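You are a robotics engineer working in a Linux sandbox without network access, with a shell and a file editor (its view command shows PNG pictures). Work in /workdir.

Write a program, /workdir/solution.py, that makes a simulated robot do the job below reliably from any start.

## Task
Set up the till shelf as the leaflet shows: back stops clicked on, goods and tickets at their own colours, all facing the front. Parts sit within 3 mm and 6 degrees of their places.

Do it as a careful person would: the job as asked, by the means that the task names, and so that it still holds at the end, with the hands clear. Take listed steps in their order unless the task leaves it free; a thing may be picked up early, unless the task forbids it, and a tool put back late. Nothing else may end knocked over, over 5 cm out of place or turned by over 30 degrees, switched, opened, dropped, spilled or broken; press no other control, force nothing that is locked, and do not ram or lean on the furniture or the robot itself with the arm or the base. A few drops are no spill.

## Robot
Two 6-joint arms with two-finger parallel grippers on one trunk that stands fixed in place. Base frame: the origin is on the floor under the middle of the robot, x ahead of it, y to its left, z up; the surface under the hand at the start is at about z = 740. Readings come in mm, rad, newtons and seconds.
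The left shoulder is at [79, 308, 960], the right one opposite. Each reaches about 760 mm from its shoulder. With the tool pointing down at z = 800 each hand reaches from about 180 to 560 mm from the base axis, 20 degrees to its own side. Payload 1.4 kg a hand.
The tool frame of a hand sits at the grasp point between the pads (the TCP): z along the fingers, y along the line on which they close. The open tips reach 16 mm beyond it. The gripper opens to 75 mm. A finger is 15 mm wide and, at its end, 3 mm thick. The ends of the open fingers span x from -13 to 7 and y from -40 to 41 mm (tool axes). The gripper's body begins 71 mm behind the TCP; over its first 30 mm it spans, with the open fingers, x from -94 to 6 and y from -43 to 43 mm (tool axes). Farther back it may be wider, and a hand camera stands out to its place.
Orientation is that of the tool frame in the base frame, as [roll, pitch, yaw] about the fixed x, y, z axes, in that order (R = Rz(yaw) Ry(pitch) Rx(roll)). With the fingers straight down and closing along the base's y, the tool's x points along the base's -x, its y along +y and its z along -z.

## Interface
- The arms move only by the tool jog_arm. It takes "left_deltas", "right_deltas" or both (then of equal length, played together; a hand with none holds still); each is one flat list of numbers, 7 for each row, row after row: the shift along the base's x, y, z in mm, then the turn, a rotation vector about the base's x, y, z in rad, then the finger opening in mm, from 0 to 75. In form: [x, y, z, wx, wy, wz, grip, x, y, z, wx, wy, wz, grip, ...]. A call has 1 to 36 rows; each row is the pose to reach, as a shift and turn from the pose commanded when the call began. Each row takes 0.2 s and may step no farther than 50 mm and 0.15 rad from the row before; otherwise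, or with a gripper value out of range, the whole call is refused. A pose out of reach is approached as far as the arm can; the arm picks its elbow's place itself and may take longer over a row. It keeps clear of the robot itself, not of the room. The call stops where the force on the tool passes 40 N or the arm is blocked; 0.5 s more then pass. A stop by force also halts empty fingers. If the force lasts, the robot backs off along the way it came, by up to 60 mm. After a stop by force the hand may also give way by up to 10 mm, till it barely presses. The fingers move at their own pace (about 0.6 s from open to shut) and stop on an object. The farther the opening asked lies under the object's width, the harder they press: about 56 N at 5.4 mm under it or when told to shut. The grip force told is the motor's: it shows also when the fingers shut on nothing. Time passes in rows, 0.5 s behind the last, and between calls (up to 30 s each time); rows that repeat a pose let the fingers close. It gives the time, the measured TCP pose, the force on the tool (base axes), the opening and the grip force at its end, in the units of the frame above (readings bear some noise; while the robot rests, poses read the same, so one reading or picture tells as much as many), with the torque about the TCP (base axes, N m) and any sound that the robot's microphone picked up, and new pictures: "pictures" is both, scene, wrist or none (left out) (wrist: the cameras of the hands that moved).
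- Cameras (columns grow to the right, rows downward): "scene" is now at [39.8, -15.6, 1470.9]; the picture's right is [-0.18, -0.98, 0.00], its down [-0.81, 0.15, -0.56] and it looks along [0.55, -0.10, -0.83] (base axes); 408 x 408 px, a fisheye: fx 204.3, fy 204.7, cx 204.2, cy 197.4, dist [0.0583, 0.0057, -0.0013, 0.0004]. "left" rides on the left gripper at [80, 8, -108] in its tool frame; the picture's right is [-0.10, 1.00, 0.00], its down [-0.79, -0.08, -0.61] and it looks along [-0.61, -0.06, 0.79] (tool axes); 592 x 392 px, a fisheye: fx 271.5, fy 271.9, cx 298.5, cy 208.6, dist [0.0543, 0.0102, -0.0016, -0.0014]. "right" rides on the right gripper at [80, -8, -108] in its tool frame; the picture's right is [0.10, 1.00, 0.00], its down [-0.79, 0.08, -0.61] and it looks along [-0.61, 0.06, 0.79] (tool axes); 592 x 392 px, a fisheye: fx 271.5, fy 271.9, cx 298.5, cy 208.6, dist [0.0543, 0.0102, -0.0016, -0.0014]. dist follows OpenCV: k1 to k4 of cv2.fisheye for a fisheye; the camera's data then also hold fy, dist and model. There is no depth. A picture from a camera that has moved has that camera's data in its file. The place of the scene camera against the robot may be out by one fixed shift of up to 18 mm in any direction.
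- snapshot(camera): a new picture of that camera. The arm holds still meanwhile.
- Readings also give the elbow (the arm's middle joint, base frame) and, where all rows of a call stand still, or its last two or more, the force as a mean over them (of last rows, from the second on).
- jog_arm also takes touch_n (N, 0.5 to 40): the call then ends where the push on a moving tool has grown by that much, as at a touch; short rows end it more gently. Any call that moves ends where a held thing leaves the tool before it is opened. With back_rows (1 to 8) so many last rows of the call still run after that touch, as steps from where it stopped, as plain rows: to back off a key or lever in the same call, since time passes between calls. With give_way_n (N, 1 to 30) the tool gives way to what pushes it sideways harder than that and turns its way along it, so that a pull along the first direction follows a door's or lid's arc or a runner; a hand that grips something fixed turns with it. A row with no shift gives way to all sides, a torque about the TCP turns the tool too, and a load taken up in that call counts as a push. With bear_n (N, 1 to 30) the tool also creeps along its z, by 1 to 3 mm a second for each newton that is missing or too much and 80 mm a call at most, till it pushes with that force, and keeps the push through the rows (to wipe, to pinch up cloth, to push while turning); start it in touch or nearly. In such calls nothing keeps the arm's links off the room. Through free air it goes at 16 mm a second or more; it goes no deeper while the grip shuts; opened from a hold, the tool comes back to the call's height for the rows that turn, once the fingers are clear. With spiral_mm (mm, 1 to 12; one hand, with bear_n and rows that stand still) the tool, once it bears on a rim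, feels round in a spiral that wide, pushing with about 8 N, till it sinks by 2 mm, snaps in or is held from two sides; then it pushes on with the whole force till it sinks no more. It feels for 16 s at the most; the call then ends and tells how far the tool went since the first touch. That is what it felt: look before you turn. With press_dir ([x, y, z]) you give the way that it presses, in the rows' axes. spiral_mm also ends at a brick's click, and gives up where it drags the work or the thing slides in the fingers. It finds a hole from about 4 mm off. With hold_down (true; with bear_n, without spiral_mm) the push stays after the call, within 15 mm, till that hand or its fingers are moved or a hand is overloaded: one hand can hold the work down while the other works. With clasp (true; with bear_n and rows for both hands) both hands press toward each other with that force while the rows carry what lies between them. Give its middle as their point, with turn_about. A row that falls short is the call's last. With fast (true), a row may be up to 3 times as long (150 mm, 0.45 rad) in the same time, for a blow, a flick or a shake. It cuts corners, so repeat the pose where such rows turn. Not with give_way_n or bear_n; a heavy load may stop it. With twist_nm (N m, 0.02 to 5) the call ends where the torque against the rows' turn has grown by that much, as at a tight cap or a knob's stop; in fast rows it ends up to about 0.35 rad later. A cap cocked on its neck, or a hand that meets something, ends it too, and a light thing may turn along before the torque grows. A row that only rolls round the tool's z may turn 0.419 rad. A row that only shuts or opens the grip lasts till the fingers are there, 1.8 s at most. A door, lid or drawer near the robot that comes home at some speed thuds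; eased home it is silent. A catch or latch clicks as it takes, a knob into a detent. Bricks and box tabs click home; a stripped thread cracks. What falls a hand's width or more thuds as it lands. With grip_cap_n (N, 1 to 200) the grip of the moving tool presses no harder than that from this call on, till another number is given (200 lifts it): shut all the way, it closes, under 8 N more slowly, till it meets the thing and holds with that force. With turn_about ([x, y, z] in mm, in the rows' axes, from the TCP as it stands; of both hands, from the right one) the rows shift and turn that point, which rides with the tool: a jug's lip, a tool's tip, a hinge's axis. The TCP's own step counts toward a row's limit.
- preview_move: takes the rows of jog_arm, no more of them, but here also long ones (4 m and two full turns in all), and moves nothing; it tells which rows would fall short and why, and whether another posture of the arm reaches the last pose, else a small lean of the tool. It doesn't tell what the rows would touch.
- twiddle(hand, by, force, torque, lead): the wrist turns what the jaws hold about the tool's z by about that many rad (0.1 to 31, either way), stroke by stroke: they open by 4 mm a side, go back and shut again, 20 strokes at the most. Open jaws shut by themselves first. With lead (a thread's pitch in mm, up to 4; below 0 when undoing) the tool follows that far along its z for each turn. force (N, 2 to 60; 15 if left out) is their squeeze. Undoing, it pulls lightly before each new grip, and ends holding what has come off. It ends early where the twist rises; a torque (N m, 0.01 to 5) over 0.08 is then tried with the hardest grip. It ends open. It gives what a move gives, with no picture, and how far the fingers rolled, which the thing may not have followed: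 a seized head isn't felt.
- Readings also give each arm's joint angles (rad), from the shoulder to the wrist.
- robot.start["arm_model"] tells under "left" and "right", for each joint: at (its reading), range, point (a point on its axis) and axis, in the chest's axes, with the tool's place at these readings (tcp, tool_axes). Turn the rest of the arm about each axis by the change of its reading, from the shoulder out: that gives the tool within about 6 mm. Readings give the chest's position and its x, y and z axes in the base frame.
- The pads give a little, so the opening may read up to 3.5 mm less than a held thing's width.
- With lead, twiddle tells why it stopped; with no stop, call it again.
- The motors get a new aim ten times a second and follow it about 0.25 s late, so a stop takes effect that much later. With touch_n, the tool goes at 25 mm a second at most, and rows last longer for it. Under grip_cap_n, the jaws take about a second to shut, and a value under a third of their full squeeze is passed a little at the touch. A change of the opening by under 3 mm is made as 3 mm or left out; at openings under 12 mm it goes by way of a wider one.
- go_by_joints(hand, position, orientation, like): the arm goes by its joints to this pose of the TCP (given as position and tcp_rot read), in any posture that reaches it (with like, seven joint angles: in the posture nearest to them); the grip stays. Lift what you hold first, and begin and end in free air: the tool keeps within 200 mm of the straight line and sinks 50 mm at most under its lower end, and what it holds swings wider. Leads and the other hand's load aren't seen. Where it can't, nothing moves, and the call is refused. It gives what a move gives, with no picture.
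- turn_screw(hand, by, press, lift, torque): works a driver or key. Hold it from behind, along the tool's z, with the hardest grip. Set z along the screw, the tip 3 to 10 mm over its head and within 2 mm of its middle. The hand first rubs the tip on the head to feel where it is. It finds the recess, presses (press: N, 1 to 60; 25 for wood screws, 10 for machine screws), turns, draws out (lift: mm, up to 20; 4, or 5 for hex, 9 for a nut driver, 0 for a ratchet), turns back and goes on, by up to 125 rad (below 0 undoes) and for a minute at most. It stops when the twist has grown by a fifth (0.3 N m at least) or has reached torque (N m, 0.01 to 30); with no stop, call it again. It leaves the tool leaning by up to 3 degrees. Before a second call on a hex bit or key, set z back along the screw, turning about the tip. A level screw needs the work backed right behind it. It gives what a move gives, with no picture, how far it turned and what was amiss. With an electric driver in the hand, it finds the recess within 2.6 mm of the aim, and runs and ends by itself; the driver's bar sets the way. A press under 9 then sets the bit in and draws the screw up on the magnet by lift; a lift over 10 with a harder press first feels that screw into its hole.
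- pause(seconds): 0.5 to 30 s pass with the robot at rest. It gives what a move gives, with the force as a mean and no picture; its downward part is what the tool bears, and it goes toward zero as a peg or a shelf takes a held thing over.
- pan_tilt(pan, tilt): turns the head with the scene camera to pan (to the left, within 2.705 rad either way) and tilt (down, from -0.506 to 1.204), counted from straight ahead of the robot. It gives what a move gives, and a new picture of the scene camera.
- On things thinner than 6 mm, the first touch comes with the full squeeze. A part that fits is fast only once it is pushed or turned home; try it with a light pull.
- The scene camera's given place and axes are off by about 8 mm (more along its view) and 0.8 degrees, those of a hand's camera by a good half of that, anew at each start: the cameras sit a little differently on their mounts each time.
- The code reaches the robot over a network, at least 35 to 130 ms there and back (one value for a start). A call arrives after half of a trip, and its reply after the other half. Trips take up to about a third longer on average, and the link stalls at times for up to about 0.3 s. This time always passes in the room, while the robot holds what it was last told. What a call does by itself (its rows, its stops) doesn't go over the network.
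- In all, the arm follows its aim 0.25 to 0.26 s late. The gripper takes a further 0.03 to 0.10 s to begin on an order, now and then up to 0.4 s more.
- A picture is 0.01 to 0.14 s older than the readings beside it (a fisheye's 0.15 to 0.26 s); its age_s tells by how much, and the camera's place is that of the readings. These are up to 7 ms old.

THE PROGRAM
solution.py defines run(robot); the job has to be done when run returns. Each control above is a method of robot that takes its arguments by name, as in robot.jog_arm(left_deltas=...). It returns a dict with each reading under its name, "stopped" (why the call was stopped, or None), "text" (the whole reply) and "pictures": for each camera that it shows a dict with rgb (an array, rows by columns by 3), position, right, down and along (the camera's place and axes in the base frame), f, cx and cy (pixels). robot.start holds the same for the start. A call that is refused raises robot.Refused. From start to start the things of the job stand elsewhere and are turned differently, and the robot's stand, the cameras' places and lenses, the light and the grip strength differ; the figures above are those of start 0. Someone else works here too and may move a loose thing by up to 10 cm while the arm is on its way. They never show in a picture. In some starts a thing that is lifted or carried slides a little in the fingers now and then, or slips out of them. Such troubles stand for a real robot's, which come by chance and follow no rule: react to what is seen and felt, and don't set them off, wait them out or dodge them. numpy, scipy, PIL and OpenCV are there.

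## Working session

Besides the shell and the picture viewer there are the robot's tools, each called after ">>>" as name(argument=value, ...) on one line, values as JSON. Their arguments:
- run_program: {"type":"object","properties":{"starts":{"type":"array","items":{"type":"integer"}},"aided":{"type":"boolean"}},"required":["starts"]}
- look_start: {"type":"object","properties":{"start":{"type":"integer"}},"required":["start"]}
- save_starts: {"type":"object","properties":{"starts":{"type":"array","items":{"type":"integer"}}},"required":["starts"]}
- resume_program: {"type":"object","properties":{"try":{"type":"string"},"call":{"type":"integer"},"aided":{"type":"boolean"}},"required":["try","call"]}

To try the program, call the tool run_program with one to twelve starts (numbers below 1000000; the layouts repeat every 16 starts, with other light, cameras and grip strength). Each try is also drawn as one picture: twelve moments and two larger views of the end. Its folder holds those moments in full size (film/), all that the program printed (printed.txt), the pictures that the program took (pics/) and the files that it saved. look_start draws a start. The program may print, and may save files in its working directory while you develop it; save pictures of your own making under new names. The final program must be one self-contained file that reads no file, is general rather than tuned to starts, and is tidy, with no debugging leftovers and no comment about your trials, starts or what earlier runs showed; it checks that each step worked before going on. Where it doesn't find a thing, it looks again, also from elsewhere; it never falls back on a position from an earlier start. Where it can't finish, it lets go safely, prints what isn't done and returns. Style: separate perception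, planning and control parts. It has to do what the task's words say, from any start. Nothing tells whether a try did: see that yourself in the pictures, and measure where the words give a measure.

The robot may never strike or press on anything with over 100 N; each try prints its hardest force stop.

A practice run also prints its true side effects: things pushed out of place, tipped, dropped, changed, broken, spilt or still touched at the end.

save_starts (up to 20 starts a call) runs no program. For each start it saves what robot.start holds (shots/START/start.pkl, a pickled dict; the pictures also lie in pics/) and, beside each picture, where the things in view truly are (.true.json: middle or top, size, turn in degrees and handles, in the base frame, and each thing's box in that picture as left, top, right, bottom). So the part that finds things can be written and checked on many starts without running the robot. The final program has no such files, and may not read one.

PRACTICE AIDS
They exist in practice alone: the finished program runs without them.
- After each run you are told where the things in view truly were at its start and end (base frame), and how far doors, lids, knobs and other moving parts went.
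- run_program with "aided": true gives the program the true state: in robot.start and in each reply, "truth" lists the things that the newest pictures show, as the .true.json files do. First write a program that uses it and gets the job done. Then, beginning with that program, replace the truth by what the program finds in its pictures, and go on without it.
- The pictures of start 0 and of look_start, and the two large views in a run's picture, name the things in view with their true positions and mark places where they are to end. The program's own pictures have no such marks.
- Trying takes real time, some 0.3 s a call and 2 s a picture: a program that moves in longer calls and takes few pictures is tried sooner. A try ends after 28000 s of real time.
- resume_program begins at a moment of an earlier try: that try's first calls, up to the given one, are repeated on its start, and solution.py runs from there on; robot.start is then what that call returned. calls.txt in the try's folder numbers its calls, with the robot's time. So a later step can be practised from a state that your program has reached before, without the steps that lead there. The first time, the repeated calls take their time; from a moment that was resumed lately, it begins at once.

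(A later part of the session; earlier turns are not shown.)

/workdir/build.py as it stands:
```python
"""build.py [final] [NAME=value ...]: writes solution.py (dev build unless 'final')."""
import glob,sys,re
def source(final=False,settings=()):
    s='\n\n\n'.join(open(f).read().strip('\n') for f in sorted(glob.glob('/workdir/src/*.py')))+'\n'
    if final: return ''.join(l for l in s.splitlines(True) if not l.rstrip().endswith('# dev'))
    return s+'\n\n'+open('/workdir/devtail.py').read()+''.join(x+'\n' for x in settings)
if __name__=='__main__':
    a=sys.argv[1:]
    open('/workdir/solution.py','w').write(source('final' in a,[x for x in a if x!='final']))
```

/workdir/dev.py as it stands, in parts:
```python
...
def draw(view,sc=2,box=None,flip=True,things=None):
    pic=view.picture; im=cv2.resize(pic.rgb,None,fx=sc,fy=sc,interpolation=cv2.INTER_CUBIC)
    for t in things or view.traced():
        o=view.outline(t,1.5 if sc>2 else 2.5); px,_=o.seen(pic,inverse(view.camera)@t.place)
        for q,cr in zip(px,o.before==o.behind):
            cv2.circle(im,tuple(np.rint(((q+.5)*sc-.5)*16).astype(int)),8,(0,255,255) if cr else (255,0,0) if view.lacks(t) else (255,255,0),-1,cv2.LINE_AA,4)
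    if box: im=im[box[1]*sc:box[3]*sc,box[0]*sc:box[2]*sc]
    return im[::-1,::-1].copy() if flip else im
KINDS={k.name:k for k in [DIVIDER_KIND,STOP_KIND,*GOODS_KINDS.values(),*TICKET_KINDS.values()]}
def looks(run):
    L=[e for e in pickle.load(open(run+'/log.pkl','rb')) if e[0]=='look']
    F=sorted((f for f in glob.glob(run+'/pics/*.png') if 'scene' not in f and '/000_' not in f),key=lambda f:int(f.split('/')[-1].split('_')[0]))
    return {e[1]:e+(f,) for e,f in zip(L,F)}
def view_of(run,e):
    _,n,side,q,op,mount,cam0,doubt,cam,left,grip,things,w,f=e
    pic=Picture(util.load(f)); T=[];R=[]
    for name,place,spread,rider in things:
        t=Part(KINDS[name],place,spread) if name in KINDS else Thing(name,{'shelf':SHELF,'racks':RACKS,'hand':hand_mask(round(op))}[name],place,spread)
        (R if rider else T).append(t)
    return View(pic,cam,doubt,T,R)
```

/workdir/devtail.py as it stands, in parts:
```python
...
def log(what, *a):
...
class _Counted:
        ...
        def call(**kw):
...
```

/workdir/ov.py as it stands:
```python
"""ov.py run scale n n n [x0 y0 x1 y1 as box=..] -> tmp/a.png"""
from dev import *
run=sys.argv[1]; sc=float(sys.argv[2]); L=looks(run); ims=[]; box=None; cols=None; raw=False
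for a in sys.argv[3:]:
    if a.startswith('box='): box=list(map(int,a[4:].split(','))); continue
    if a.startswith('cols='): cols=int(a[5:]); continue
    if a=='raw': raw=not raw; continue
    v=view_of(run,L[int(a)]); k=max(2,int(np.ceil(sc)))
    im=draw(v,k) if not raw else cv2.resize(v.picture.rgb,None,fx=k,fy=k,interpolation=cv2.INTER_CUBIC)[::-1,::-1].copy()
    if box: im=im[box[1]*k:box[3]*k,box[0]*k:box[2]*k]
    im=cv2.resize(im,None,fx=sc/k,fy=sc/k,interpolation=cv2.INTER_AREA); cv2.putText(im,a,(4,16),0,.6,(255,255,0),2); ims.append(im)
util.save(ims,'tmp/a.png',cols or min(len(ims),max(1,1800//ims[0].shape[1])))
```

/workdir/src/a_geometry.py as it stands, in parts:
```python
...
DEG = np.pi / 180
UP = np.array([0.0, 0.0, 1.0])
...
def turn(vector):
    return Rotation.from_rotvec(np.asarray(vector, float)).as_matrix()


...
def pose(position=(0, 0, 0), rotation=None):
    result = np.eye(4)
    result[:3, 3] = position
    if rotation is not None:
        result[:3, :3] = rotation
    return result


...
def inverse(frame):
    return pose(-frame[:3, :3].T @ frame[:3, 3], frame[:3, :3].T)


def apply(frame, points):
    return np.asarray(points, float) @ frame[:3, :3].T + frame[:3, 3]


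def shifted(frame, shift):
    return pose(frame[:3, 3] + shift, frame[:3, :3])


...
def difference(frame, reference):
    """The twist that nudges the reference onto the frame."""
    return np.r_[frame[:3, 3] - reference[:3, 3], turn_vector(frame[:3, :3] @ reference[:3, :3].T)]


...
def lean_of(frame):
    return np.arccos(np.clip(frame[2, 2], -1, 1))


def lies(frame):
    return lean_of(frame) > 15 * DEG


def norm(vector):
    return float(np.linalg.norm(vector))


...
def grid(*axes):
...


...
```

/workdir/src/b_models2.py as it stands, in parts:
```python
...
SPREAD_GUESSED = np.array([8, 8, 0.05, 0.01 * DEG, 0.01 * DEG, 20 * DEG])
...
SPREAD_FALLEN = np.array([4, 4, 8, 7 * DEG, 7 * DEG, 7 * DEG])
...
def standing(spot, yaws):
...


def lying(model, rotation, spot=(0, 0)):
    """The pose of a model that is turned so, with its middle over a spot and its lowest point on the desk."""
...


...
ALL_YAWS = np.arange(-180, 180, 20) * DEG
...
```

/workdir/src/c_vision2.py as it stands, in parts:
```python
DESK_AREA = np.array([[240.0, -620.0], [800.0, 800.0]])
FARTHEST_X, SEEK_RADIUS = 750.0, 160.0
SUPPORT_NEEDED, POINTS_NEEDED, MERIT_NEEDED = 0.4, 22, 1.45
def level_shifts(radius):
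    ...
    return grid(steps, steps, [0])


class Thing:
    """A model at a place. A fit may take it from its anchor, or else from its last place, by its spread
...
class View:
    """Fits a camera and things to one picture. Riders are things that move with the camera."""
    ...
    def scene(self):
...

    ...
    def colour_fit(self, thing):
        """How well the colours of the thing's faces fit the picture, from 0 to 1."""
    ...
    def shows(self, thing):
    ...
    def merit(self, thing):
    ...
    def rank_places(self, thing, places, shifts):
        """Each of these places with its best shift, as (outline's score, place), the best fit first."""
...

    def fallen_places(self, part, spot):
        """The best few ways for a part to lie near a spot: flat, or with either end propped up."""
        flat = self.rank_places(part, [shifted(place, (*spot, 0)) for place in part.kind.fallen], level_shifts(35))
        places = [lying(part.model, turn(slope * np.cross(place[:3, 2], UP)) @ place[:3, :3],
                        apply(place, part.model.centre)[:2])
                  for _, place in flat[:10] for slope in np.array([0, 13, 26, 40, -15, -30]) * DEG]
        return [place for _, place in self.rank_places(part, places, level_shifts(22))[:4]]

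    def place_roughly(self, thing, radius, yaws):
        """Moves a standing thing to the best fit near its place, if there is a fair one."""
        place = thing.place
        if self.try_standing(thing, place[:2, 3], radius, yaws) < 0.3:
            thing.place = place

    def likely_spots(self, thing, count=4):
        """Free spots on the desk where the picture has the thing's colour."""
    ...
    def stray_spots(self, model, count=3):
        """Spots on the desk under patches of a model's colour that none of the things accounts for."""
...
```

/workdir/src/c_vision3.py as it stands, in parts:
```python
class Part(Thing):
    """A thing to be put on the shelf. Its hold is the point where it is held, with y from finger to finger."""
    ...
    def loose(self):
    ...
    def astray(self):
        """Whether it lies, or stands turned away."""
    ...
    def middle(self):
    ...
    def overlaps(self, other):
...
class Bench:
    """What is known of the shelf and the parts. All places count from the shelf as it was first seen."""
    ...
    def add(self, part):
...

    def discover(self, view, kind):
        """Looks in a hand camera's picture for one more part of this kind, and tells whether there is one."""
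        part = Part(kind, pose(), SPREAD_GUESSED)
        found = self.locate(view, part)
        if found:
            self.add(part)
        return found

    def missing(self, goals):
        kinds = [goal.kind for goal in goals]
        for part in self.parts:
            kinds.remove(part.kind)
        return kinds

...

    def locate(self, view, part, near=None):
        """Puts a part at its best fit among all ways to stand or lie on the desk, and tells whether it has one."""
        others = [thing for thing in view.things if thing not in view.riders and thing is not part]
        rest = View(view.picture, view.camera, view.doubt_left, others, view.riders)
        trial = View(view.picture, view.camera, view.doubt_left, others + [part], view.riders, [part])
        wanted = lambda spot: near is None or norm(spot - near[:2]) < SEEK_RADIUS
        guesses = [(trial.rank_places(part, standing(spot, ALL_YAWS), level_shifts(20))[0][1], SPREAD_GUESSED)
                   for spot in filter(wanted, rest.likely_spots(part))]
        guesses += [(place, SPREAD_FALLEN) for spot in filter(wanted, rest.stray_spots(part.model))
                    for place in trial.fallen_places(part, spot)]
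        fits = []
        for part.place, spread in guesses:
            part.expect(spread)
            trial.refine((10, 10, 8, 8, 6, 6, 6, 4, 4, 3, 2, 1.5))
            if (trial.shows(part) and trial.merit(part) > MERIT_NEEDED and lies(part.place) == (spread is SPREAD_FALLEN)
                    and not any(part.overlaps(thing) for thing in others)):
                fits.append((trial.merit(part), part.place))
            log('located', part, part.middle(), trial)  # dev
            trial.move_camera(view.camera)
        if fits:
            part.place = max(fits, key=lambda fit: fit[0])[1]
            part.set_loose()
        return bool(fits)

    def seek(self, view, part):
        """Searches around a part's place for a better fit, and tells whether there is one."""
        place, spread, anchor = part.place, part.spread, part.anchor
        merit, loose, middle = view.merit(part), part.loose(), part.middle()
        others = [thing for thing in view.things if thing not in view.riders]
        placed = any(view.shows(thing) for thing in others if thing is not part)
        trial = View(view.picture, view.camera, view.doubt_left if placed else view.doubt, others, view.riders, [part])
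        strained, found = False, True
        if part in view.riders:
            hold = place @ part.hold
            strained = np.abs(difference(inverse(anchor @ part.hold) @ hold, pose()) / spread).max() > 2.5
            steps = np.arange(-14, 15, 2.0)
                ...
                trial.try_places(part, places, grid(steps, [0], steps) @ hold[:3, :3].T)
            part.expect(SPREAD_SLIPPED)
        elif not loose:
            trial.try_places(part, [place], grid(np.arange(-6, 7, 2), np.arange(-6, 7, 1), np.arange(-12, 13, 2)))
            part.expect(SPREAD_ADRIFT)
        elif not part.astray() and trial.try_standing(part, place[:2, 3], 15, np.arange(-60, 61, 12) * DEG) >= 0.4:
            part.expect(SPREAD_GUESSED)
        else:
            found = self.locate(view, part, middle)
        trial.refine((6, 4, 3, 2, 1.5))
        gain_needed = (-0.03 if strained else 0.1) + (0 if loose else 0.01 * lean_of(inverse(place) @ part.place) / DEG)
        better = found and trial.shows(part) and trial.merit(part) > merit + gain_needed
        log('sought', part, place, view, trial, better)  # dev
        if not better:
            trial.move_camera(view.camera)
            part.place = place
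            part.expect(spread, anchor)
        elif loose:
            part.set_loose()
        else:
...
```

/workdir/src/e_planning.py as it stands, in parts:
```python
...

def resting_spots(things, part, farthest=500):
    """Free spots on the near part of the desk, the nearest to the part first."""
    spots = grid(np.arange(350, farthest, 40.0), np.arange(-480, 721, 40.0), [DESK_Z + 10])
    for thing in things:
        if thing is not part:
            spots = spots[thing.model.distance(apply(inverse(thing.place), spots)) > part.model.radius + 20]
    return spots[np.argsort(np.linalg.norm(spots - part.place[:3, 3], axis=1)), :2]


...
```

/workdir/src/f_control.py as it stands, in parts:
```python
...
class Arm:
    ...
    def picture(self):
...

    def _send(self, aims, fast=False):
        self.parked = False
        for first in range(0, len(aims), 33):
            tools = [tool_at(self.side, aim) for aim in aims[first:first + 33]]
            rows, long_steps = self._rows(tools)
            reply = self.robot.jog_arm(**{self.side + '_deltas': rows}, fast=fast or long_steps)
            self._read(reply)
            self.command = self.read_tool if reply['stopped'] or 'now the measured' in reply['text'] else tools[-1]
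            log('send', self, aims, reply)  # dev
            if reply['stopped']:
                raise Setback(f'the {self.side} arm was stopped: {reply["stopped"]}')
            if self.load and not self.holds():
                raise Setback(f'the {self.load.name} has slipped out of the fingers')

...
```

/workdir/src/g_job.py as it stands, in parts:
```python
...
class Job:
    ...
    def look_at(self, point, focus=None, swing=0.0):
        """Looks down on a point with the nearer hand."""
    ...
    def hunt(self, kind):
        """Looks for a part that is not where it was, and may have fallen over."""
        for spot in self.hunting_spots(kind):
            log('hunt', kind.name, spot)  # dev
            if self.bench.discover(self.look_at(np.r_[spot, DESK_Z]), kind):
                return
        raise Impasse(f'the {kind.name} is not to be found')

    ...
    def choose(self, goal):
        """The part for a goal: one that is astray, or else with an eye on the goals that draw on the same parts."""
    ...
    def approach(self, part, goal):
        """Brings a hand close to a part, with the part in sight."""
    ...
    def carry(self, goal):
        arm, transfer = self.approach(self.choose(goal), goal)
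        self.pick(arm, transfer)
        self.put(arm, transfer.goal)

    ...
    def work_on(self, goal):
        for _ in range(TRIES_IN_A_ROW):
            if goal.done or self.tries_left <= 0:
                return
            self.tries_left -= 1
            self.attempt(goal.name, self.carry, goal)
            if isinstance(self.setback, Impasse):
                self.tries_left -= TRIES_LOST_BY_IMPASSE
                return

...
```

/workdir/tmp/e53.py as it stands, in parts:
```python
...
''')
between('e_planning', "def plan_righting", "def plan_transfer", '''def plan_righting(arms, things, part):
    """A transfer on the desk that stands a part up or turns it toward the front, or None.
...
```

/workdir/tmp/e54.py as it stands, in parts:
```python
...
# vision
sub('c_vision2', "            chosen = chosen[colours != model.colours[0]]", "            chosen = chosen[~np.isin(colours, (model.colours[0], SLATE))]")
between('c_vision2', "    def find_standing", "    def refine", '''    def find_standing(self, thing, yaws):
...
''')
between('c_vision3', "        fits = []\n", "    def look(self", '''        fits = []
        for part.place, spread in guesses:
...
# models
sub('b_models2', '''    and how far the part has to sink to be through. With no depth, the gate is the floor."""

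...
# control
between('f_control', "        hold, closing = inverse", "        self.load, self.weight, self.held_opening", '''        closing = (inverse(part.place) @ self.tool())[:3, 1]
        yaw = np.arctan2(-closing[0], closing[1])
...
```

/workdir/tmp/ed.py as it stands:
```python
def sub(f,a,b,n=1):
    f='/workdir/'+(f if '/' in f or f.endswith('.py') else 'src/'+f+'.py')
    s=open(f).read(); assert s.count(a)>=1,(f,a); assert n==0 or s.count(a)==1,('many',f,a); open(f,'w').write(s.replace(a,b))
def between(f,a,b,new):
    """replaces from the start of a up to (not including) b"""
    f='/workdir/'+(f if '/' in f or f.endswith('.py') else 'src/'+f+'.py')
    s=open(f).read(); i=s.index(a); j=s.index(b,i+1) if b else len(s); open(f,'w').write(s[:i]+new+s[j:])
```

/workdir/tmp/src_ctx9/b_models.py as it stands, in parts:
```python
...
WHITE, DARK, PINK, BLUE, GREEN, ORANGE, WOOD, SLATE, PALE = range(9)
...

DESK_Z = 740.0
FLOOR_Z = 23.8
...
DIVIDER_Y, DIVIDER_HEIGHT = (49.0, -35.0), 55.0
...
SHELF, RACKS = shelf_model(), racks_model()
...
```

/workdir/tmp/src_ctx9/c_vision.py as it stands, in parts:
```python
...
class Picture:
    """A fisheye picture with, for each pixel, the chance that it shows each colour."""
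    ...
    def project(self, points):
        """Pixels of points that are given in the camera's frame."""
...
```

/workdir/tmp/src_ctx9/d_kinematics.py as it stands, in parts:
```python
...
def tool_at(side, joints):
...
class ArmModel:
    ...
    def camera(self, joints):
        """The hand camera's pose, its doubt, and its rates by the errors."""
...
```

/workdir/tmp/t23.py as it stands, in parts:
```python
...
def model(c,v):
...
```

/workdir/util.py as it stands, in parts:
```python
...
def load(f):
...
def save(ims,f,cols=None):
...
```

View /workdir/tmp/a.png

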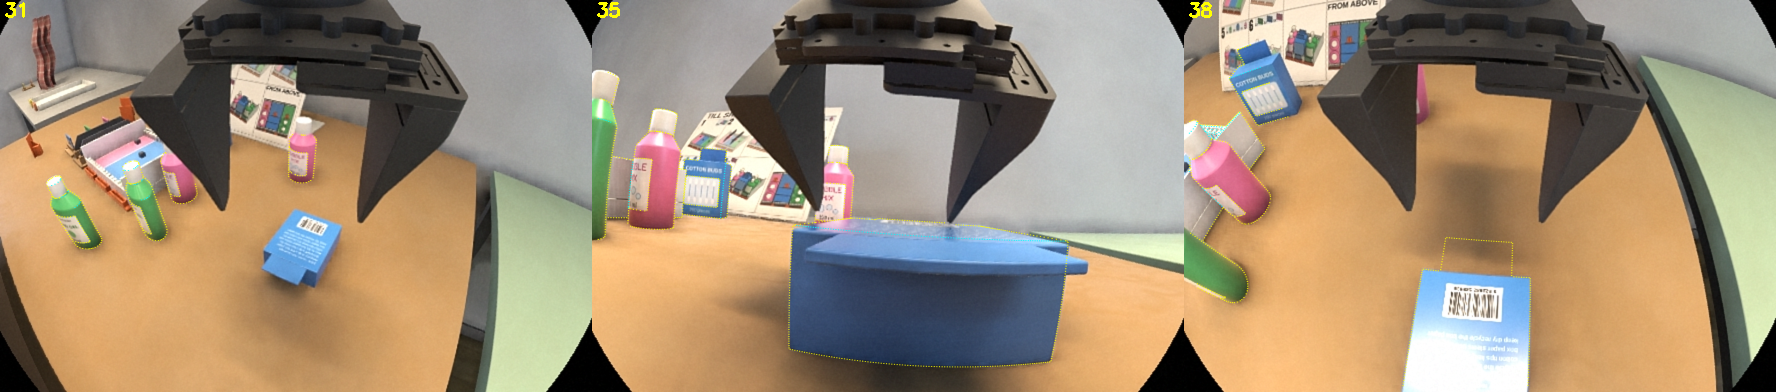

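```bash
cd /workdir; cat src/d_kinematics.py | grep -v '^$' | sed -n 25,100p | cut -c1-150; awk '$1>=96 && $1<=128' runs/030_start5/log.txt | grep -vE "pulse|miss |locate" | cut -c1-200; awk '$1>=255 && $1<=262' runs/030_start5/log.txt | grep -vE "pulse|miss " | cut -c1-200
```

```text
def tool_at(side, joints):
    return linkage(side, joints)[0]
def jacobian(side, joints, point=None):
    """The twist at a point (the tool's if none) for each rad of each joint."""
    tool, points, axes = linkage(side, joints)
    return np.c_[np.cross(axes, (tool[:3, 3] if point is None else point) - points), axes].T
def joints_for(side, tool, longest=LONGEST_SPAN):
    """The joint angles for a pose of the tool, or the nearest ones, and the reach to spare in mm."""
    wrist = tool[:3, 3] - tool[:3, :3] @ TOOL_ON_WRIST - shoulder(side)
    yaw = np.arctan2(wrist[1], wrist[0])
    x_axis, _, z_axis = tool[:3, :3].T @ turn((0, 0, yaw))
    pitch = np.arctan2(-z_axis[2], z_axis[0])
    out = np.hypot(wrist[0], wrist[1]) - 20 - WRIST_LINK * np.cos(pitch)
    up = wrist[2] + WRIST_LINK * np.sin(pitch)
    forearm, span = np.hypot(FOREARM, FOREARM_RISE), np.clip(np.hypot(out, up), 1.0, longest)
    at_elbow, at_shoulder = np.arccos(np.clip(
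        [(UPPER_ARM ** 2 + forearm ** 2 - span ** 2) / (2 * UPPER_ARM * forearm),
         (UPPER_ARM ** 2 + span ** 2 - forearm ** 2) / (2 * UPPER_ARM * span)], -1, 1))
    lift = np.pi / 2 - np.arctan2(up, out) - at_shoulder
    elbow = np.pi - at_elbow + np.arctan2(FOREARM_RISE, FOREARM)
    under = -np.array([np.sin(pitch), 0, np.cos(pitch)])
    roll = np.arctan2(np.cross(under, x_axis) @ z_axis, under @ x_axis)
    joints = np.array([yaw, lift, elbow, pitch - lift - elbow + np.pi / 2, np.arcsin(np.clip(z_axis[1], -1, 1)), roll])
    return joints, min(longest - np.hypot(out, up), 200 * np.minimum(joints - JOINT_LOW, JOINT_HIGH - joints).min())
class ArmModel:
    """Where an arm truly is. A Kalman filter learns the errors of its six joints and of its base from pictures."""
    def __init__(self, side, mount):
        self.side, self.mount = side, mount
        self.errors = np.zeros(9)
        self.doubt = np.diag([0.015, 0.015, 0.015, 0.025, 0.025, 0.025, 15.0, 15.0, 6.0]) ** 2
        self.calibrated = False
    def tool(self, joints):
        return shifted(tool_at(self.side, joints + self.errors[:6]), self.errors[6:])
    def reach(self, tool):
        """The joint readings that bring the tool to a pose, or near to it, and the reach to spare."""
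        joints, spare = joints_for(self.side, shifted(tool, -self.errors[6:]))
        return np.clip(joints, JOINT_LOW, JOINT_HIGH) - self.errors[:6], spare
    def exactly(self, tool):
        """The same for a pose that may lie a little beyond the planned reach."""
        joints = joints_for(self.side, shifted(tool, -self.errors[6:]), LONGEST_SPAN + 6)[0] - self.errors[:6]
        return np.clip(joints, JOINT_LOW - 0.075, JOINT_HIGH + 0.075)
    def rates(self, joints, point):
        return jacobian(self.side, joints + self.errors[:6], point - self.errors[6:])
    def camera(self, joints):
        """The hand camera's pose, its doubt, and its rates by the errors."""
        camera = self.tool(joints) @ self.mount
        rates = np.c_[self.rates(joints, camera[:3, 3]), np.eye(6, 3)]
        return camera, rates @ self.doubt @ rates.T + np.diag([0.1] * 3 + [3e-4] * 3) ** 2, rates
    def wander(self, change):
        """The errors drift as the posture changes."""
        self.doubt[np.diag_indices(6)] += 0.009 ** 2 * (np.abs(change) + 0.3 * np.abs(change).max()) + 0.001 ** 2
    def learn(self, joints, view):
        _, doubt, rates = self.camera(joints)
        gain = self.doubt @ rates.T @ np.linalg.inv(doubt)
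        for _ in range(3):
            self.errors += gain @ difference(view.camera, self.tool(joints) @ self.mount)
        self.doubt -= gain @ (doubt - view.doubt_left) @ gain.T
  96  220.0 LOOK l tool [-1.9 -1.3 -0.3] [-0.1  0.1 -0.1]  s:0.84/470 gb*:0.81/165 pb:0.82/78 pb:0.88/81 bb:0.96/98 bb:0.70/82 col 0.91 T err [ 0.7  0.2 -0.7] yaw -13/-13 tilt 0/0
  96  220.0 PLAN green bottle [396.0 142.0 740.0] yaw -13 -> rear green bottle [469.0 256.0] yaw 0 left tilt 20 yaw 0 cost 4.3
  97  222.8 follow l 5 rows, short [-3  1  1 -2 -2  2] [ 1  1  1 -1 -1  1] mm [-0.6 -1.1 -0.6] open 53.6
  98  222.8 LOOK l tool [-0.4 -0.3 -0.3] [ 0.1  0.0 -0.1]  s:0.80/479 gb*:0.78/221 pb:0.71/69 pb:0.96/57 bb:0.94/64 bb:0.67/89 col 0.94 T err [ 0.7  0.4 -0.7] yaw -13/-13 tilt 0/0
  99  225.1 grip 0.0 -> 22.9 N 41.8 None
 100  226.6 !! ['stopped in row 5 (left hand): the held thing left the tool; the commanded pose is now the measured one']
 100  226.6 SETBACK the left arm was stopped: stopped in row 5 (left hand): the held thing left the tool; the commanded pose is now the measured one
 101  227.8 grip 54.0 -> 54.2 N 0.0 None
 102  229.7 follow l 5 rows, short [ 0  1 -4  8 -2  3] [-1 -1 -1  1  1 -1] mm [-0.9 -0.0  0.6] open 54.2
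 102  229.7 route left [[106, 530, 1031]]
 103  233.9 follow l 16 rows, short [ 1  4  5  7 -5  4] [ 1 -1 -1  1 -1  1] mm [ 0.0 -2.6 -1.6] open 54.2
 106  236.0 hunt green bottle [420.5 144.9]
 106  236.0 route left [[310, 192, 965]]
 107  240.5 follow l 17 rows, short [-1  1  3 -1  2  9] [-1  1  1 -1  1  0] mm [-0.3  0.6 -1.1] open 54.2
 108  240.5 LOOK l tool [ 0.7  1.6 -0.1] [-0.0 -0.2  0.2]  s:0.85/490 d:0.40/25 d:0.83/11 pb:0.78/72 pb:0.96/65 bs:1.00/14 bb:0.91/80 bb:0.69/64 
 108  240.5 PLAN green bottle [ 350.0 -443.0  740.0] yaw 44 -> desk [390.0  40.0] yaw 0 right tilt 20 yaw 0 cost 55.6
 108  240.5 route left [[105, 530, 1030]]
 109  260.7 follow l 17 rows, short [-3  6  2 -1 -2 -2] [ 1 -1 -1  1 -1  1] mm [ 1.1  0.0 -1.6] open 54.2
 109  260.7 route right [[338, -454, 923]]
 110  265.5 follow r 19 rows, short [ -3   0 -12   8  12  -6] [ 1  1  1 -1  1 -1] mm [ 2.3 -0.3  3.1] open 53.9
 111  265.5 LOOK r tool [-1.1 -0.1 -0.1] [ 0.7  0.7 -0.4]  bb:0.71/25 gb*:0.83/58 gb:0.87/101 col 0.95 T err [-1.9 -3.5 -0.7] yaw 42/44 tilt 0/0
 111  265.5 PLAN green bottle [ 351.0 -443.0  740.0] yaw 42 -> desk [430.0  40.0] yaw 0 right tilt 20 yaw 0 cost 54.5
 112  269.3 follow r 5 rows, short [-3 -1  0 -1  4 -5] [ 1  1  1 -1  1  1] mm [ 0.3 -0.8  0.4] open 53.9
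 113  269.3 LOOK r tool [-0.1  0.1 -0.1] [ 0.1  0.0 -0.0]  bb:0.64/24 gb*:0.80/82 gb:0.88/134 col 0.96 T err [-1.9 -3.5 -0.7] yaw 42/44 tilt 0/0
 114  271.4 grip 0.0 -> 22.9 N 40.8 None
 115  272.9 follow r 3 rows, short [-2  1 -9 12 -1  1] [ 0 -1 -1  1  0  0] mm [-0.4 -0.7  2.0] open 22.9
 115  272.9 route right None
 115  272.9 RETRY there is no clear route
 115  272.9 route right None
 115  272.9 RETRY there is no clear route
 115  272.9 route right None
 115  272.9 RETRY there is no clear route
 115  272.9 SETBACK there is no clear route
 115  272.9 route right [[318, -436, 1038], [393, -352, 1122], [428, -360, 884]]
 116  292.4 follow r 20 rows, short [ -4 -10   6 -11   3  -3] [-1  1  1 -1  1  1] mm [ 1.3 -1.6  2.5] open 22.9
 117  292.4 LOOK r tool [1.1 1.9 0.6] [-0.1 -0.2  0.7] grip [-0.0 -0.8 -0.2] [-0.4  0.1  0.4] pb:0.82/74 bb:0.72/83 gb:0.00/77 gb*:0.77/176 col 0.95 T err [ 1.2 -2.5 -1.8] yaw 1/2 tilt 1/1
 118  294.7 follow r 2 rows, short [ -4 -10   4 -11   5   1] [-1  1  1 -1  1  1] mm [ 2.0 -1.2  2.9] open 22.9
 119  294.7 LOOK r tool [-0.0 -0.5  0.1] [-0.1 -0.0 -0.0] grip [-0.0  0.1 -0.1] [0.0 0.1 0.1] pb:0.85/80 bb:0.70/76 gb:0.00/107 gb*:0.77/174 col 0.95 T err [ 1.1 -2.7 -1.7] yaw -0/1 tilt 1/1
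 121  297.0 LOOK r tool [ 0.5 -0.1  0.6] [-0.0 -0.1 -0.0] grip [-0.0 -0.0 -0.1] [-0.0  0.0 -0.1] pb:0.84/77 bb:0.71/73 gb:0.00/101 gb*:0.76/174 col 0.95 T err [ 1.7 -2.0 -1.6] yaw -1/0 tilt 1/1
 121  297.0 OFF lined desk [3.0 0.7 4.1] [ 0.0  0.6 -0.7] T err [ 1.7 -2.0 -1.6] yaw -1/0 tilt 1/1
 122  299.3 OFF plunged desk [-0.0  1.5 -0.9] [ 0.2  1.5 -0.8] 
 123  299.3 SOUGHT green bottle [81.9 84.0 -0.0] [ -0.0   0.0 -41.2] support 0.00 -> 0.91
 123  299.3 LOOK r tool [ 0.5 -0.1  0.3] [-0.0 -0.1  0.1] grip [0.2 0.0 0.1] [-0.0 -0.2  0.1] pb:0.85/80 bb:0.71/76 gb:0.94/18 gb*:0.74/150 col 0.95 T err [ 2.3 -1.4 -1.2] yaw -1/0 tilt 1/2
 123  299.3 OFF seen desk [ 1.0  1.4 -0.4] [ 0.2  1.2 -0.6] T err [ 2.3 -1.4 -1.2] yaw -1/0 tilt 1/2
 125  301.6 LOOK r tool [0.0 0.0 0.1] [-0.0 -0.0  0.0] grip [ 0.0  0.0 -0.0] [0.0 0.1 0.0] pb:0.84/80 bb:0.70/74 gb*:0.77/162 col 0.94 T err [ 2.4 -1.7 -0.9] yaw -1/0 tilt 1/2
 125  301.6 OFF seated desk [ 1.0  1.1 -0.2] [ 0.1  1.2 -0.6] T err [ 2.4 -1.7 -0.9] yaw -1/0 tilt 1/2
 126  302.9 grip 40.0 -> 40.0 N 0.1 None
 127  304.9 follow r 5 rows, short [-5 -5 -1  3  2  4] [-1 -1 -1  1  0 -1] mm [-0.5 -1.2  2.0] open 40.0
 128  304.9 SOUGHT green bottle [ 44.6 -18.6   2.1] [-55.1 -58.6 -77.8] support 0.07 -> 0.81
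 128  304.9 LOOK r tool [ 0.8 -0.3 -0.2] [-0.0 -0.0  0.2]  pb:0.91/73 bb:0.66/94 gb*:0.80/60 gb:0.03/143 col 0.78 T err [ 4.6 -2.2 -1.9] tilt 72/75
 128  304.9 PLAN pink bottle [485.0 170.0 740.0] yaw -8 -> rear pink bottle [486.0 403.0] yaw 0 left tilt 20 yaw 0 cost 7.4
 128  304.9 route right [[108, -481, 1032]]
 255  545.1 grip 40.0 -> 40.0 N 0.0 None
 256  547.1 follow r 5 rows, short [ -4   5 -16  15  10  -3] [ 1 -1 -1  1  1  1] mm [ 0.7 -0.2  0.9] open 40.0
 257  547.1 LOOK r tool [-2.9 -0.7  0.3] [ 1.4 -1.6 -1.8]  gb*:0.62/74 col 0.88 T err [-1.5 -4.3 -0.7] yaw 50/232 tilt 0/0
 257  547.1 PLAN green bottle [ 350.0 -480.0  740.0] yaw 50 -> desk [390.0  40.0] yaw 0 right tilt 20 yaw 0 cost 54.5
 257  547.1 route right [[340, -492, 923]]
 258  555.4 follow r 11 rows, short [ -3  12 -17  20  15  -3] [-1 -1  1 -1  1 -1] mm [0.8 1.4 0.4] open 54.2
 259  555.4   locate green bottle [ 350.0 -481.0  802.0] -> [ 350.4 -480.6  802.3] top [-0.0, 0.0, 1.0] back [-0.65, -0.76, -0.0] support 0.71/110 col 0.98
 259  555.4   locate green bottle [ 350.0 -481.0  802.0] -> [ 350.2 -480.7  802.3] top [-0.0, 0.0, 1.0] back [-0.65, -0.76, -0.0] support 0.72/109 col 0.98
 259  555.4   locate green bottle [ 351.0 -481.0  802.0] -> [ 350.6 -480.6  802.3] top [-0.0, -0.0, 1.0] back [-0.65, -0.76, -0.0] support 0.73/112 col 0.98
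 259  555.4   locate green bottle [ 350.0 -482.0  802.0] -> [ 349.7 -481.7  802.3] top [-0.0, 0.0, 1.0] back [-0.64, -0.77, 0.0] support 0.72/110 col 0.98
 259  555.4   locate green bottle [ 365.0 -452.0  769.0] -> [ 365.0 -451.7  768.5] top [0.37, 0.87, -0.34] back [0.23, 0.27, 0.94] support 0.43/88 col 0.88
 259  555.4   locate green bottle [ 357.0 -467.0  797.0] -> [ 357.1 -467.2  796.6] top [0.35, 0.8, -0.48] back [0.14, 0.46, 0.88] support 0.43/98 col 0.81
 259  555.4 SOUGHT green bottle [-0.2  0.1 -0.0] [ -0.0   0.0 179.9] support 0.47 -> 0.71
 259  555.4   locate green bottle [ 351.0 -480.0  802.0] -> [ 351.1 -480.3  802.3] top [-0.0, 0.0, 1.0] back [-0.66, -0.75, -0.0] support 0.61/54 col 0.88
 259  555.4 LOOK r tool [-3.1  0.1 -4.3] [ 0.4  1.2 -0.8]  bb:0.25/12 gb*:0.72/110 gb:0.00/85 col 0.98 T err [-0.8 -4.9 -0.7] yaw -130/232 tilt 0/0
 259  555.4 PLAN green bottle [ 350.0 -481.0  740.0] yaw -130 -> desk [ 350.0 -480.0] yaw 0 right tilt 0 yaw 75 cost 2.0
 259  555.4 route right [[351, -481, 925]]
 260  562.8 follow r 17 rows, short [ 3 -2  4 -7  1  8] [ 1  1 -1  1 -1  1] mm [ 1.5  0.6 -0.6] open 54.2
 261  562.8   locate green bottle [ 351.0 -482.0  802.0] -> [ 350.8 -481.6  802.3] top [0.0, 0.0, 1.0] back [0.64, 0.77, -0.0] support 0.77/81 col 0.94
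 261  562.8   locate green bottle [ 351.0 -482.0  802.0] -> [ 351.0 -481.6  802.3] top [-0.0, 0.0, 1.0] back [0.63, 0.77, -0.0] support 0.75/79 col 0.94
 261  562.8   locate green bottle [ 351.0 -482.0  802.0] -> [ 350.6 -481.7  802.3] top [0.0, 0.0, 1.0] back [0.64, 0.77, -0.0] support 0.74/79 col 0.94
 261  562.8 LOOK r tool [-0.5  0.3  1.3] [-0.0 -0.0 -0.1]  gb*:0.80/85 gb:0.00/129 col 0.96 T err [-0.4 -5.4 -0.7] yaw -130/232 tilt 0/0
 261  562.8 PLAN green bottle [ 351.0 -481.0  740.0] yaw -129 -> desk [ 350.0 -480.0] yaw 0 right tilt 0 yaw 75 cost 2.0
 262  567.5 follow r 5 rows, short [  3  -6   8 -12   0   1] [ 1  1  1 -1  0  0] mm [1.6 0.2 0.0] open 54.2
```

```bash
cd /workdir; python ov.py runs/030_start5 1.0 cols=3 108 125 128; python - <<'E'
import pickle,numpy as np
L=pickle.load(open('/workdir/runs/030_start5/log.pkl','rb'))
for e in L:
    if e[0]=='truth' and e[1] in (108,121,123,125,128):
        print(e[1],[(t['name'][:8],np.round(t['centre']).tolist(),round(t['tilt'])) for t in e[2] if 'gel' in t['name']])
    if e[0]=='send' and e[1] in (122,124,127): print(e[1],e[6],len(e[3]))
E
```

```text
108 [('hand gel', [356.0, -465.0, 803.0], 0), ('hand gel', [403.0, 115.0, 803.0], 0)]
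121 [('hand gel', [435.0, -383.0, 808.0], 1), ('hand gel', [403.0, 115.0, 803.0], 0)]
122 [-3.3, -0.1, 2.3] 4
123 [('hand gel', [433.0, -383.0, 803.0], 2), ('hand gel', [403.0, 115.0, 803.0], 0)]
124 [-1.4, 0.9, 1.3] 3
125 [('hand gel', [433.0, -383.0, 803.0], 2), ('hand gel', [403.0, 115.0, 803.0], 0)]
127 [0.2, 0.1, -0.5] 7
128 [('hand gel', [472.0, -341.0, 762.0], 75), ('hand gel', [403.0, 115.0, 803.0], 0)]
```

View /workdir/tmp/a.png

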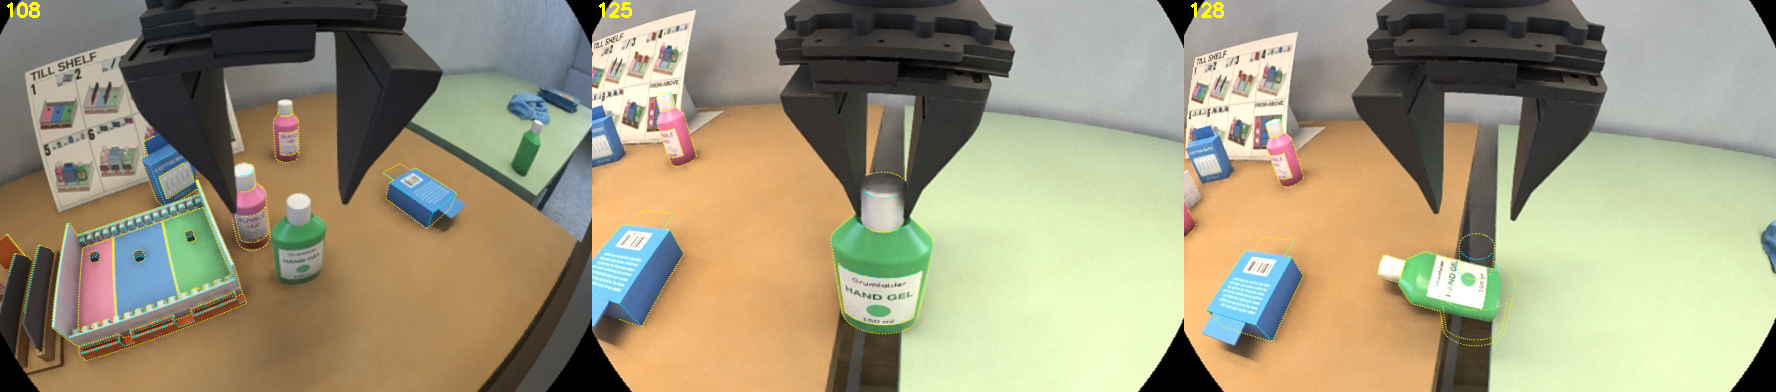

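```bash
cd /workdir; ls runs/029_start66/pics | head -8; cat > tmp/t22.py <<'E'
import sys; sys.path.insert(0,'/workdir')
from dev import *
ims=[]
for run in sys.argv[1:]:
    fs=sorted(glob.glob(f'runs/{run}/pics/*scene.png'))
    f=[x for x in fs if '/000_' not in x][1]
    pic=Picture(util.load(f))
    xs=np.arange(900,100,-4.); ys=np.arange(1000,-900,-4.)
    g=grid(xs,ys,[740]); px=pic.project(apply(inverse(pic.reported),g)).astype(np.float32).reshape(len(xs),len(ys),2)
    im=cv2.remap(pic.rgb,px[...,0],px[...,1],cv2.INTER_LINEAR)
    w=cv2.remap(pic.chance[WOOD].astype(np.float32),px[...,0],px[...,1],cv2.INTER_NEAREST)
    for a in (im,):
        p=lambda x,y:(int((1000-y)/4),int((900-x)/4))
        cv2.rectangle(a,p(600,720),p(350,-480),(255,0,0),1); cv2.line(a,p(100,0),p(160,0),(255,255,0),1)
    cv2.putText(im,run,(2,12),0,.45,(255,255,0),1)
    ims+= [im,np.dstack([(w*255).astype(np.uint8)]*3)]
util.save(ims,'tmp/a.png',4)
E
python tmp/t22.py 029_start66 029_start71 029_start79 030_start5 030_start1 028_start52 028_start54 028_start58
```

```text
000_left.json
000_left.png
000_right.json
000_right.png
000_scene.json
000_scene.png
003_scene.json
003_scene.png
```

View /workdir/tmp/a.png

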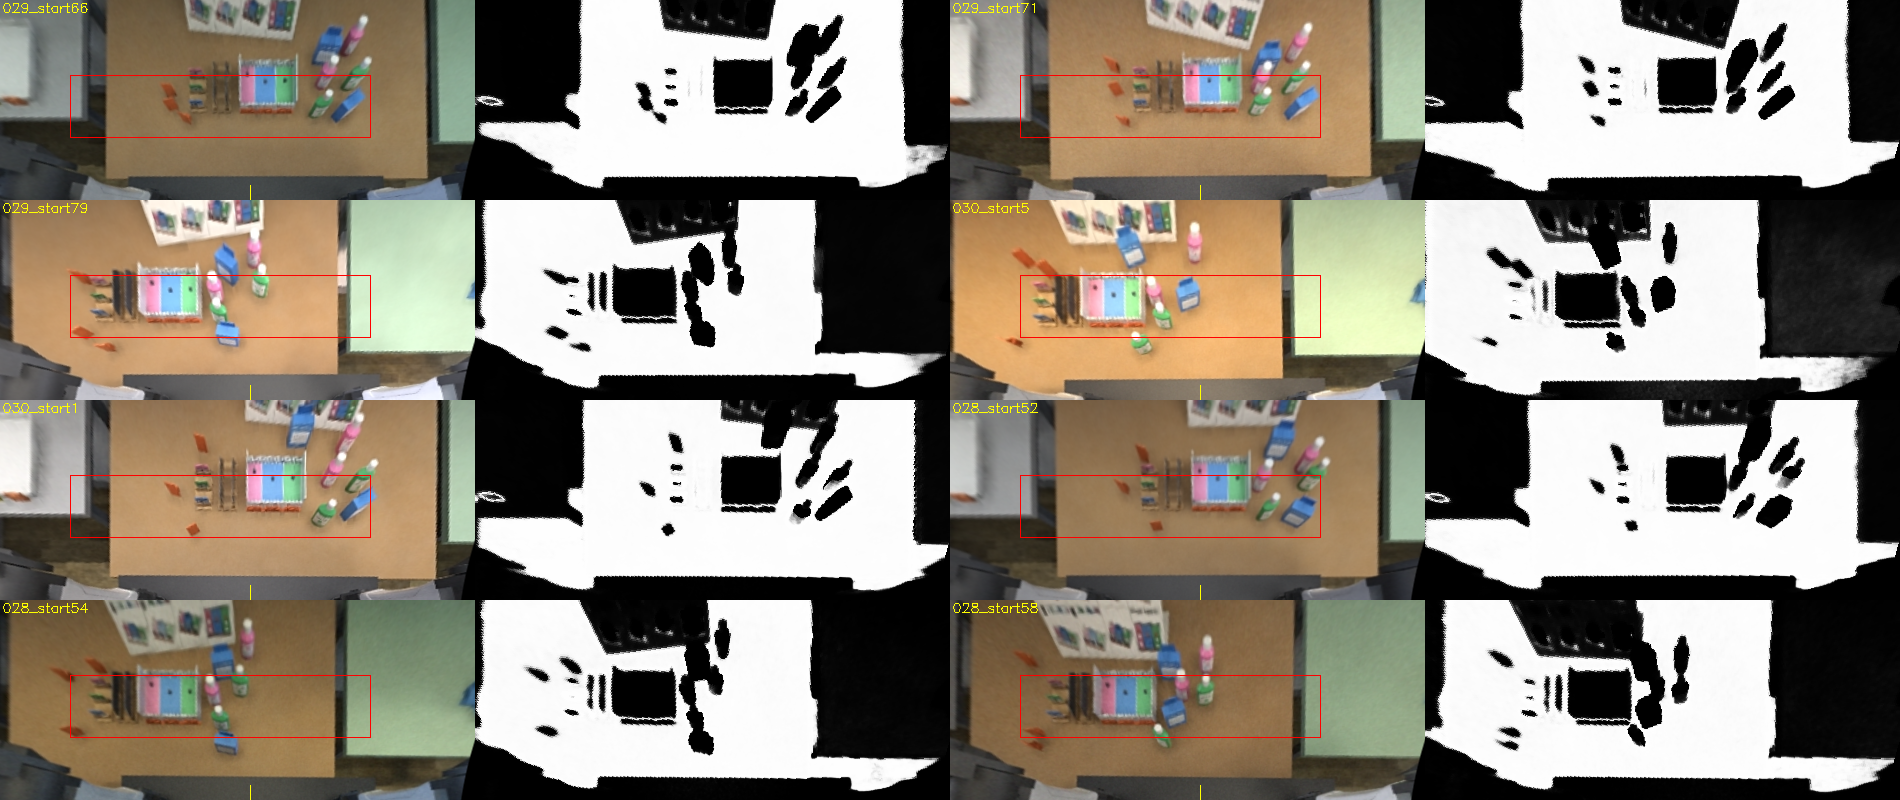

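```bash
cd /workdir; cat > tmp/e1.py <<'E'
import sys; sys.path.insert(0,'/workdir/tmp')
from ed import *
between('f_control','    def _send(self, aims, fast=False):','            rows, long_steps', '''    def _send(self, aims, fast=False):
        """Plays one row for each aim, in as few calls as keep each call well under half a turn."""
        self.parked = False
        waiting = [tool_at(self.side, aim) for aim in aims]
        while waiting:
            tools = [waiting.pop(0)]
            while waiting and len(tools) < 33 and norm(difference(waiting[0], self.command)[3:]) < 2.3:
                tools.append(waiting.pop(0))
''')
sub('b_models','DESK_Z = 740.0','DESK_Z, DESK_HALF_WIDTH = 740.0, 630.0')
between('e_planning','def resting_spots(','    for thing in things:\n        if thing is not part:\n            spots','''def resting_spots(things, part, farthest=500):
    """Free spots on the near part of the desk, which lies to both sides of the shelf, the nearest to the part first."""
    spots = grid(np.arange(350, farthest, 40.0), np.arange(-480, 721, 40.0), [DESK_Z + 10])
    shelf = next(thing for thing in things if thing.model is SHELF)
    spots = spots[np.abs(spots[:, 1] - shelf.place[1, 3]) < DESK_HALF_WIDTH - part.model.radius]
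''')
between('c_vision2','    def fallen_places(','    def place_roughly','''    def fallen_places(self, part, spot, rise):
        """The best few ways for a part to lie over a spot, so far above the desk: flat, or with an end propped up."""
        sight = self.camera[:3, 3] - np.r_[spot, DESK_Z + 30]
        raised = np.r_[spot, 0] + rise * sight / sight[2]
        flat = self.rank_places(part, [shifted(place, raised) for place in part.kind.fallen], level_shifts(35))
        places = [shifted(lying(part.model, turn(slope * np.cross(place[:3, 2], UP)) @ place[:3, :3],
                                apply(place, part.model.centre)[:2]), rise * UP)
                  for _, place in flat[:10] for slope in np.array([0, 13, 26, 40, -15, -30]) * DEG]
        return [place for _, place in self.rank_places(part, places, level_shifts(22))[:4]]

''')
between('c_vision3','    def discover(','    def missing','''    def discover(self, view, kind, spot):
        """Looks around a spot for one more part of this kind, and tells whether there is one."""
        part = Part(kind, pose(), SPREAD_GUESSED)
        found = self.locate(view, part, spot, HUNT_RADIUS)
        if found:
            self.add(part)
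        return found

''')
between('c_vision3','    def locate(','        fits = []','''    def rises(self, spot):
        """How far above the desk a part may lie that has fallen near a spot."""
        x, y, _ = apply(inverse(self.shelf.place), np.r_[spot, DESK_Z])
        return (0, FLOOR_Z, 50, FLOOR_Z + DIVIDER_HEIGHT) if abs(x) < 150 and -150 < y < 330 else (0,)

    def locate(self, view, part, near, radius):
        """Puts a part at its best fit among all ways to stand or lie near a spot, and tells whether it has one."""
        others = [thing for thing in self.things if thing not in view.riders and thing is not part]
        rest = View(view.picture, view.camera, view.doubt_left, others, view.riders)
        trial = View(view.picture, view.camera, view.doubt_left, others + [part], view.riders, [part])
        wanted = lambda spot: norm(spot - near[:2]) < radius
        guesses = [(trial.rank_places(part, standing(spot, ALL_YAWS), level_shifts(20))[0][1], SPREAD_GUESSED)
                   for spot in filter(wanted, rest.likely_spots(part))]
        guesses += [(place, SPREAD_FALLEN) for spot in filter(wanted, rest.stray_spots(part.model))
                    for rise in self.rises(spot) for place in trial.fallen_places(part, spot, rise)]
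''')
sub('c_vision2','FARTHEST_X, SEEK_RADIUS = 750.0, 160.0','FARTHEST_X, SEEK_RADIUS, HUNT_RADIUS = 750.0, 160.0, 300.0')
sub('c_vision3','found = self.locate(view, part, middle)','found = self.locate(view, part, middle, SEEK_RADIUS)')
sub('c_vision3',"merit, loose, middle = view.merit(part), part.loose(), part.middle()","merit, loose, middle, lay = view.merit(part), part.loose(), part.middle(), lies(place)")
sub('c_vision3',"""        gain_needed = (-0.03 if strained else 0.1) + (0 if loose else 0.01 * lean_of(inverse(place) @ part.place) / DEG)
""","""        gain_needed = -0.03 if strained else 0.2 if loose and lay else 0.1
        gain_needed += 0 if loose else 0.01 * lean_of(inverse(place) @ part.place) / DEG
""")
sub('g_job',"self.bench.discover(self.look_at(np.r_[spot, DESK_Z]), kind)","self.bench.discover(self.look_at(np.r_[spot, DESK_Z]), kind, spot)")
sub('g_job',"""        arm, transfer = self.approach(self.choose(goal), goal)
""","""        part = self.choose(goal)
        if part.astray():
            self.look_at(part.middle(), part)
        arm, transfer = self.approach(part, goal)
""")
sub('g_job',"if isinstance(self.setback, Impasse):","if isinstance(self.setback, (Impasse, self.robot.Refused)):")
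E
python tmp/e1.py; cat > tmp/t21.py <<'E'
"""t21.py run kind call...: locate in logged looks (kind's parts with poor fit are removed first)"""
import sys; sys.path.insert(0,'/workdir')
from dev import *
import dev
V='-v' in sys.argv; A=[a for a in sys.argv if a!='-v']
def _log(what,p,spot,v):
    if V and v.shows(p): print("  locate",p.name,"->",p.middle(),"top",p.place[:3,2].round(2).tolist(),"back",p.place[:3,0].round(2).tolist(),"support %.2f/%d col %.2f"%(v.support.get(p,-1),v.count.get(p,0),v.colour_fit(p)),[t.name for t in v.things if t is not p and t not in v.riders and p.overlaps(t)])
dev.log=_log
run=A[1]; kind=KINDS[A[2]]; L=looks(run); ims=[]
T={e[1]:e[2] for e in pickle.load(open(run+'/log.pkl','rb')) if e[0]=='truth'}
for n in map(int,A[3:]):
    v=view_of(run,L[n]); v.doubt_left=L[n][9]
    for t in [t for t in v.things if t.name==kind.name and t not in v.riders]:
        if v.colour_fit(t)<0.75 or lies(t.place): v.things.remove(t)
    b=Bench.__new__(Bench); b.things=[t for t in v.things if t not in v.riders]; b.shelf=next((t for t in v.things if t.name=='shelf'),None) or Thing('s',SHELF,pose((2000,0,0)))
    p=Part(kind,pose(),SPREAD_GUESSED); t0=time.time(); print('call',n)
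    ok=b.locate(v,p,v.camera[:3,3]+np.r_[150,0,0],400); print(ok,'%.1fs'%(time.time()-t0),p.middle(),'tilt %.0f'%(lean_of(p.place)/DEG),[(np.round(t['centre']).tolist(),round(t['tilt'])) for t in T.get(n) or [] if t['tilt']>10])
    v.things.append(p); ims.append(draw(v,2,things=[p]) if ok else cv2.resize(v.picture.rgb,None,fx=2,fy=2)[::-1,::-1].copy())
util.save([cv2.resize(i,None,fx=.5,fy=.5,interpolation=cv2.INTER_AREA) for i in ims],'tmp/a.png',3)
E
grep LOOK runs/030_start0/log.txt | awk '$1>=22 && $1<=42' | cut -c1-60; python tmp/t21.py runs/030_start0 "blue box" 26 30 40 -v
```

```text
  24   52.6 LOOK r tool [1.3 1.9 2.3] [ 0.1 -0.5 -0.4]  s:0.
  30   70.0 LOOK r tool [-0.6  1.0 -0.0] [-0.0  0.1  0.2]  s
  36   87.9 LOOK r tool [ 0.4 -0.9 -0.0] [ 0.1 -0.0 -0.1]  s
  38   96.1 LOOK r tool [-0.6 -0.9  0.2] [ 0.2 -0.2 -0.1]  s
  40  102.3 LOOK r tool [-0.6  0.4 -1.6] [-0.3  0.2  0.2]  sTraceback (most recent call last):
  File "/workdir/tmp/t21.py", line 12, in <module>
    v=view_of(run,L[n]); v.doubt_left=L[n][9]
                  ~^^^
KeyError: 26
```

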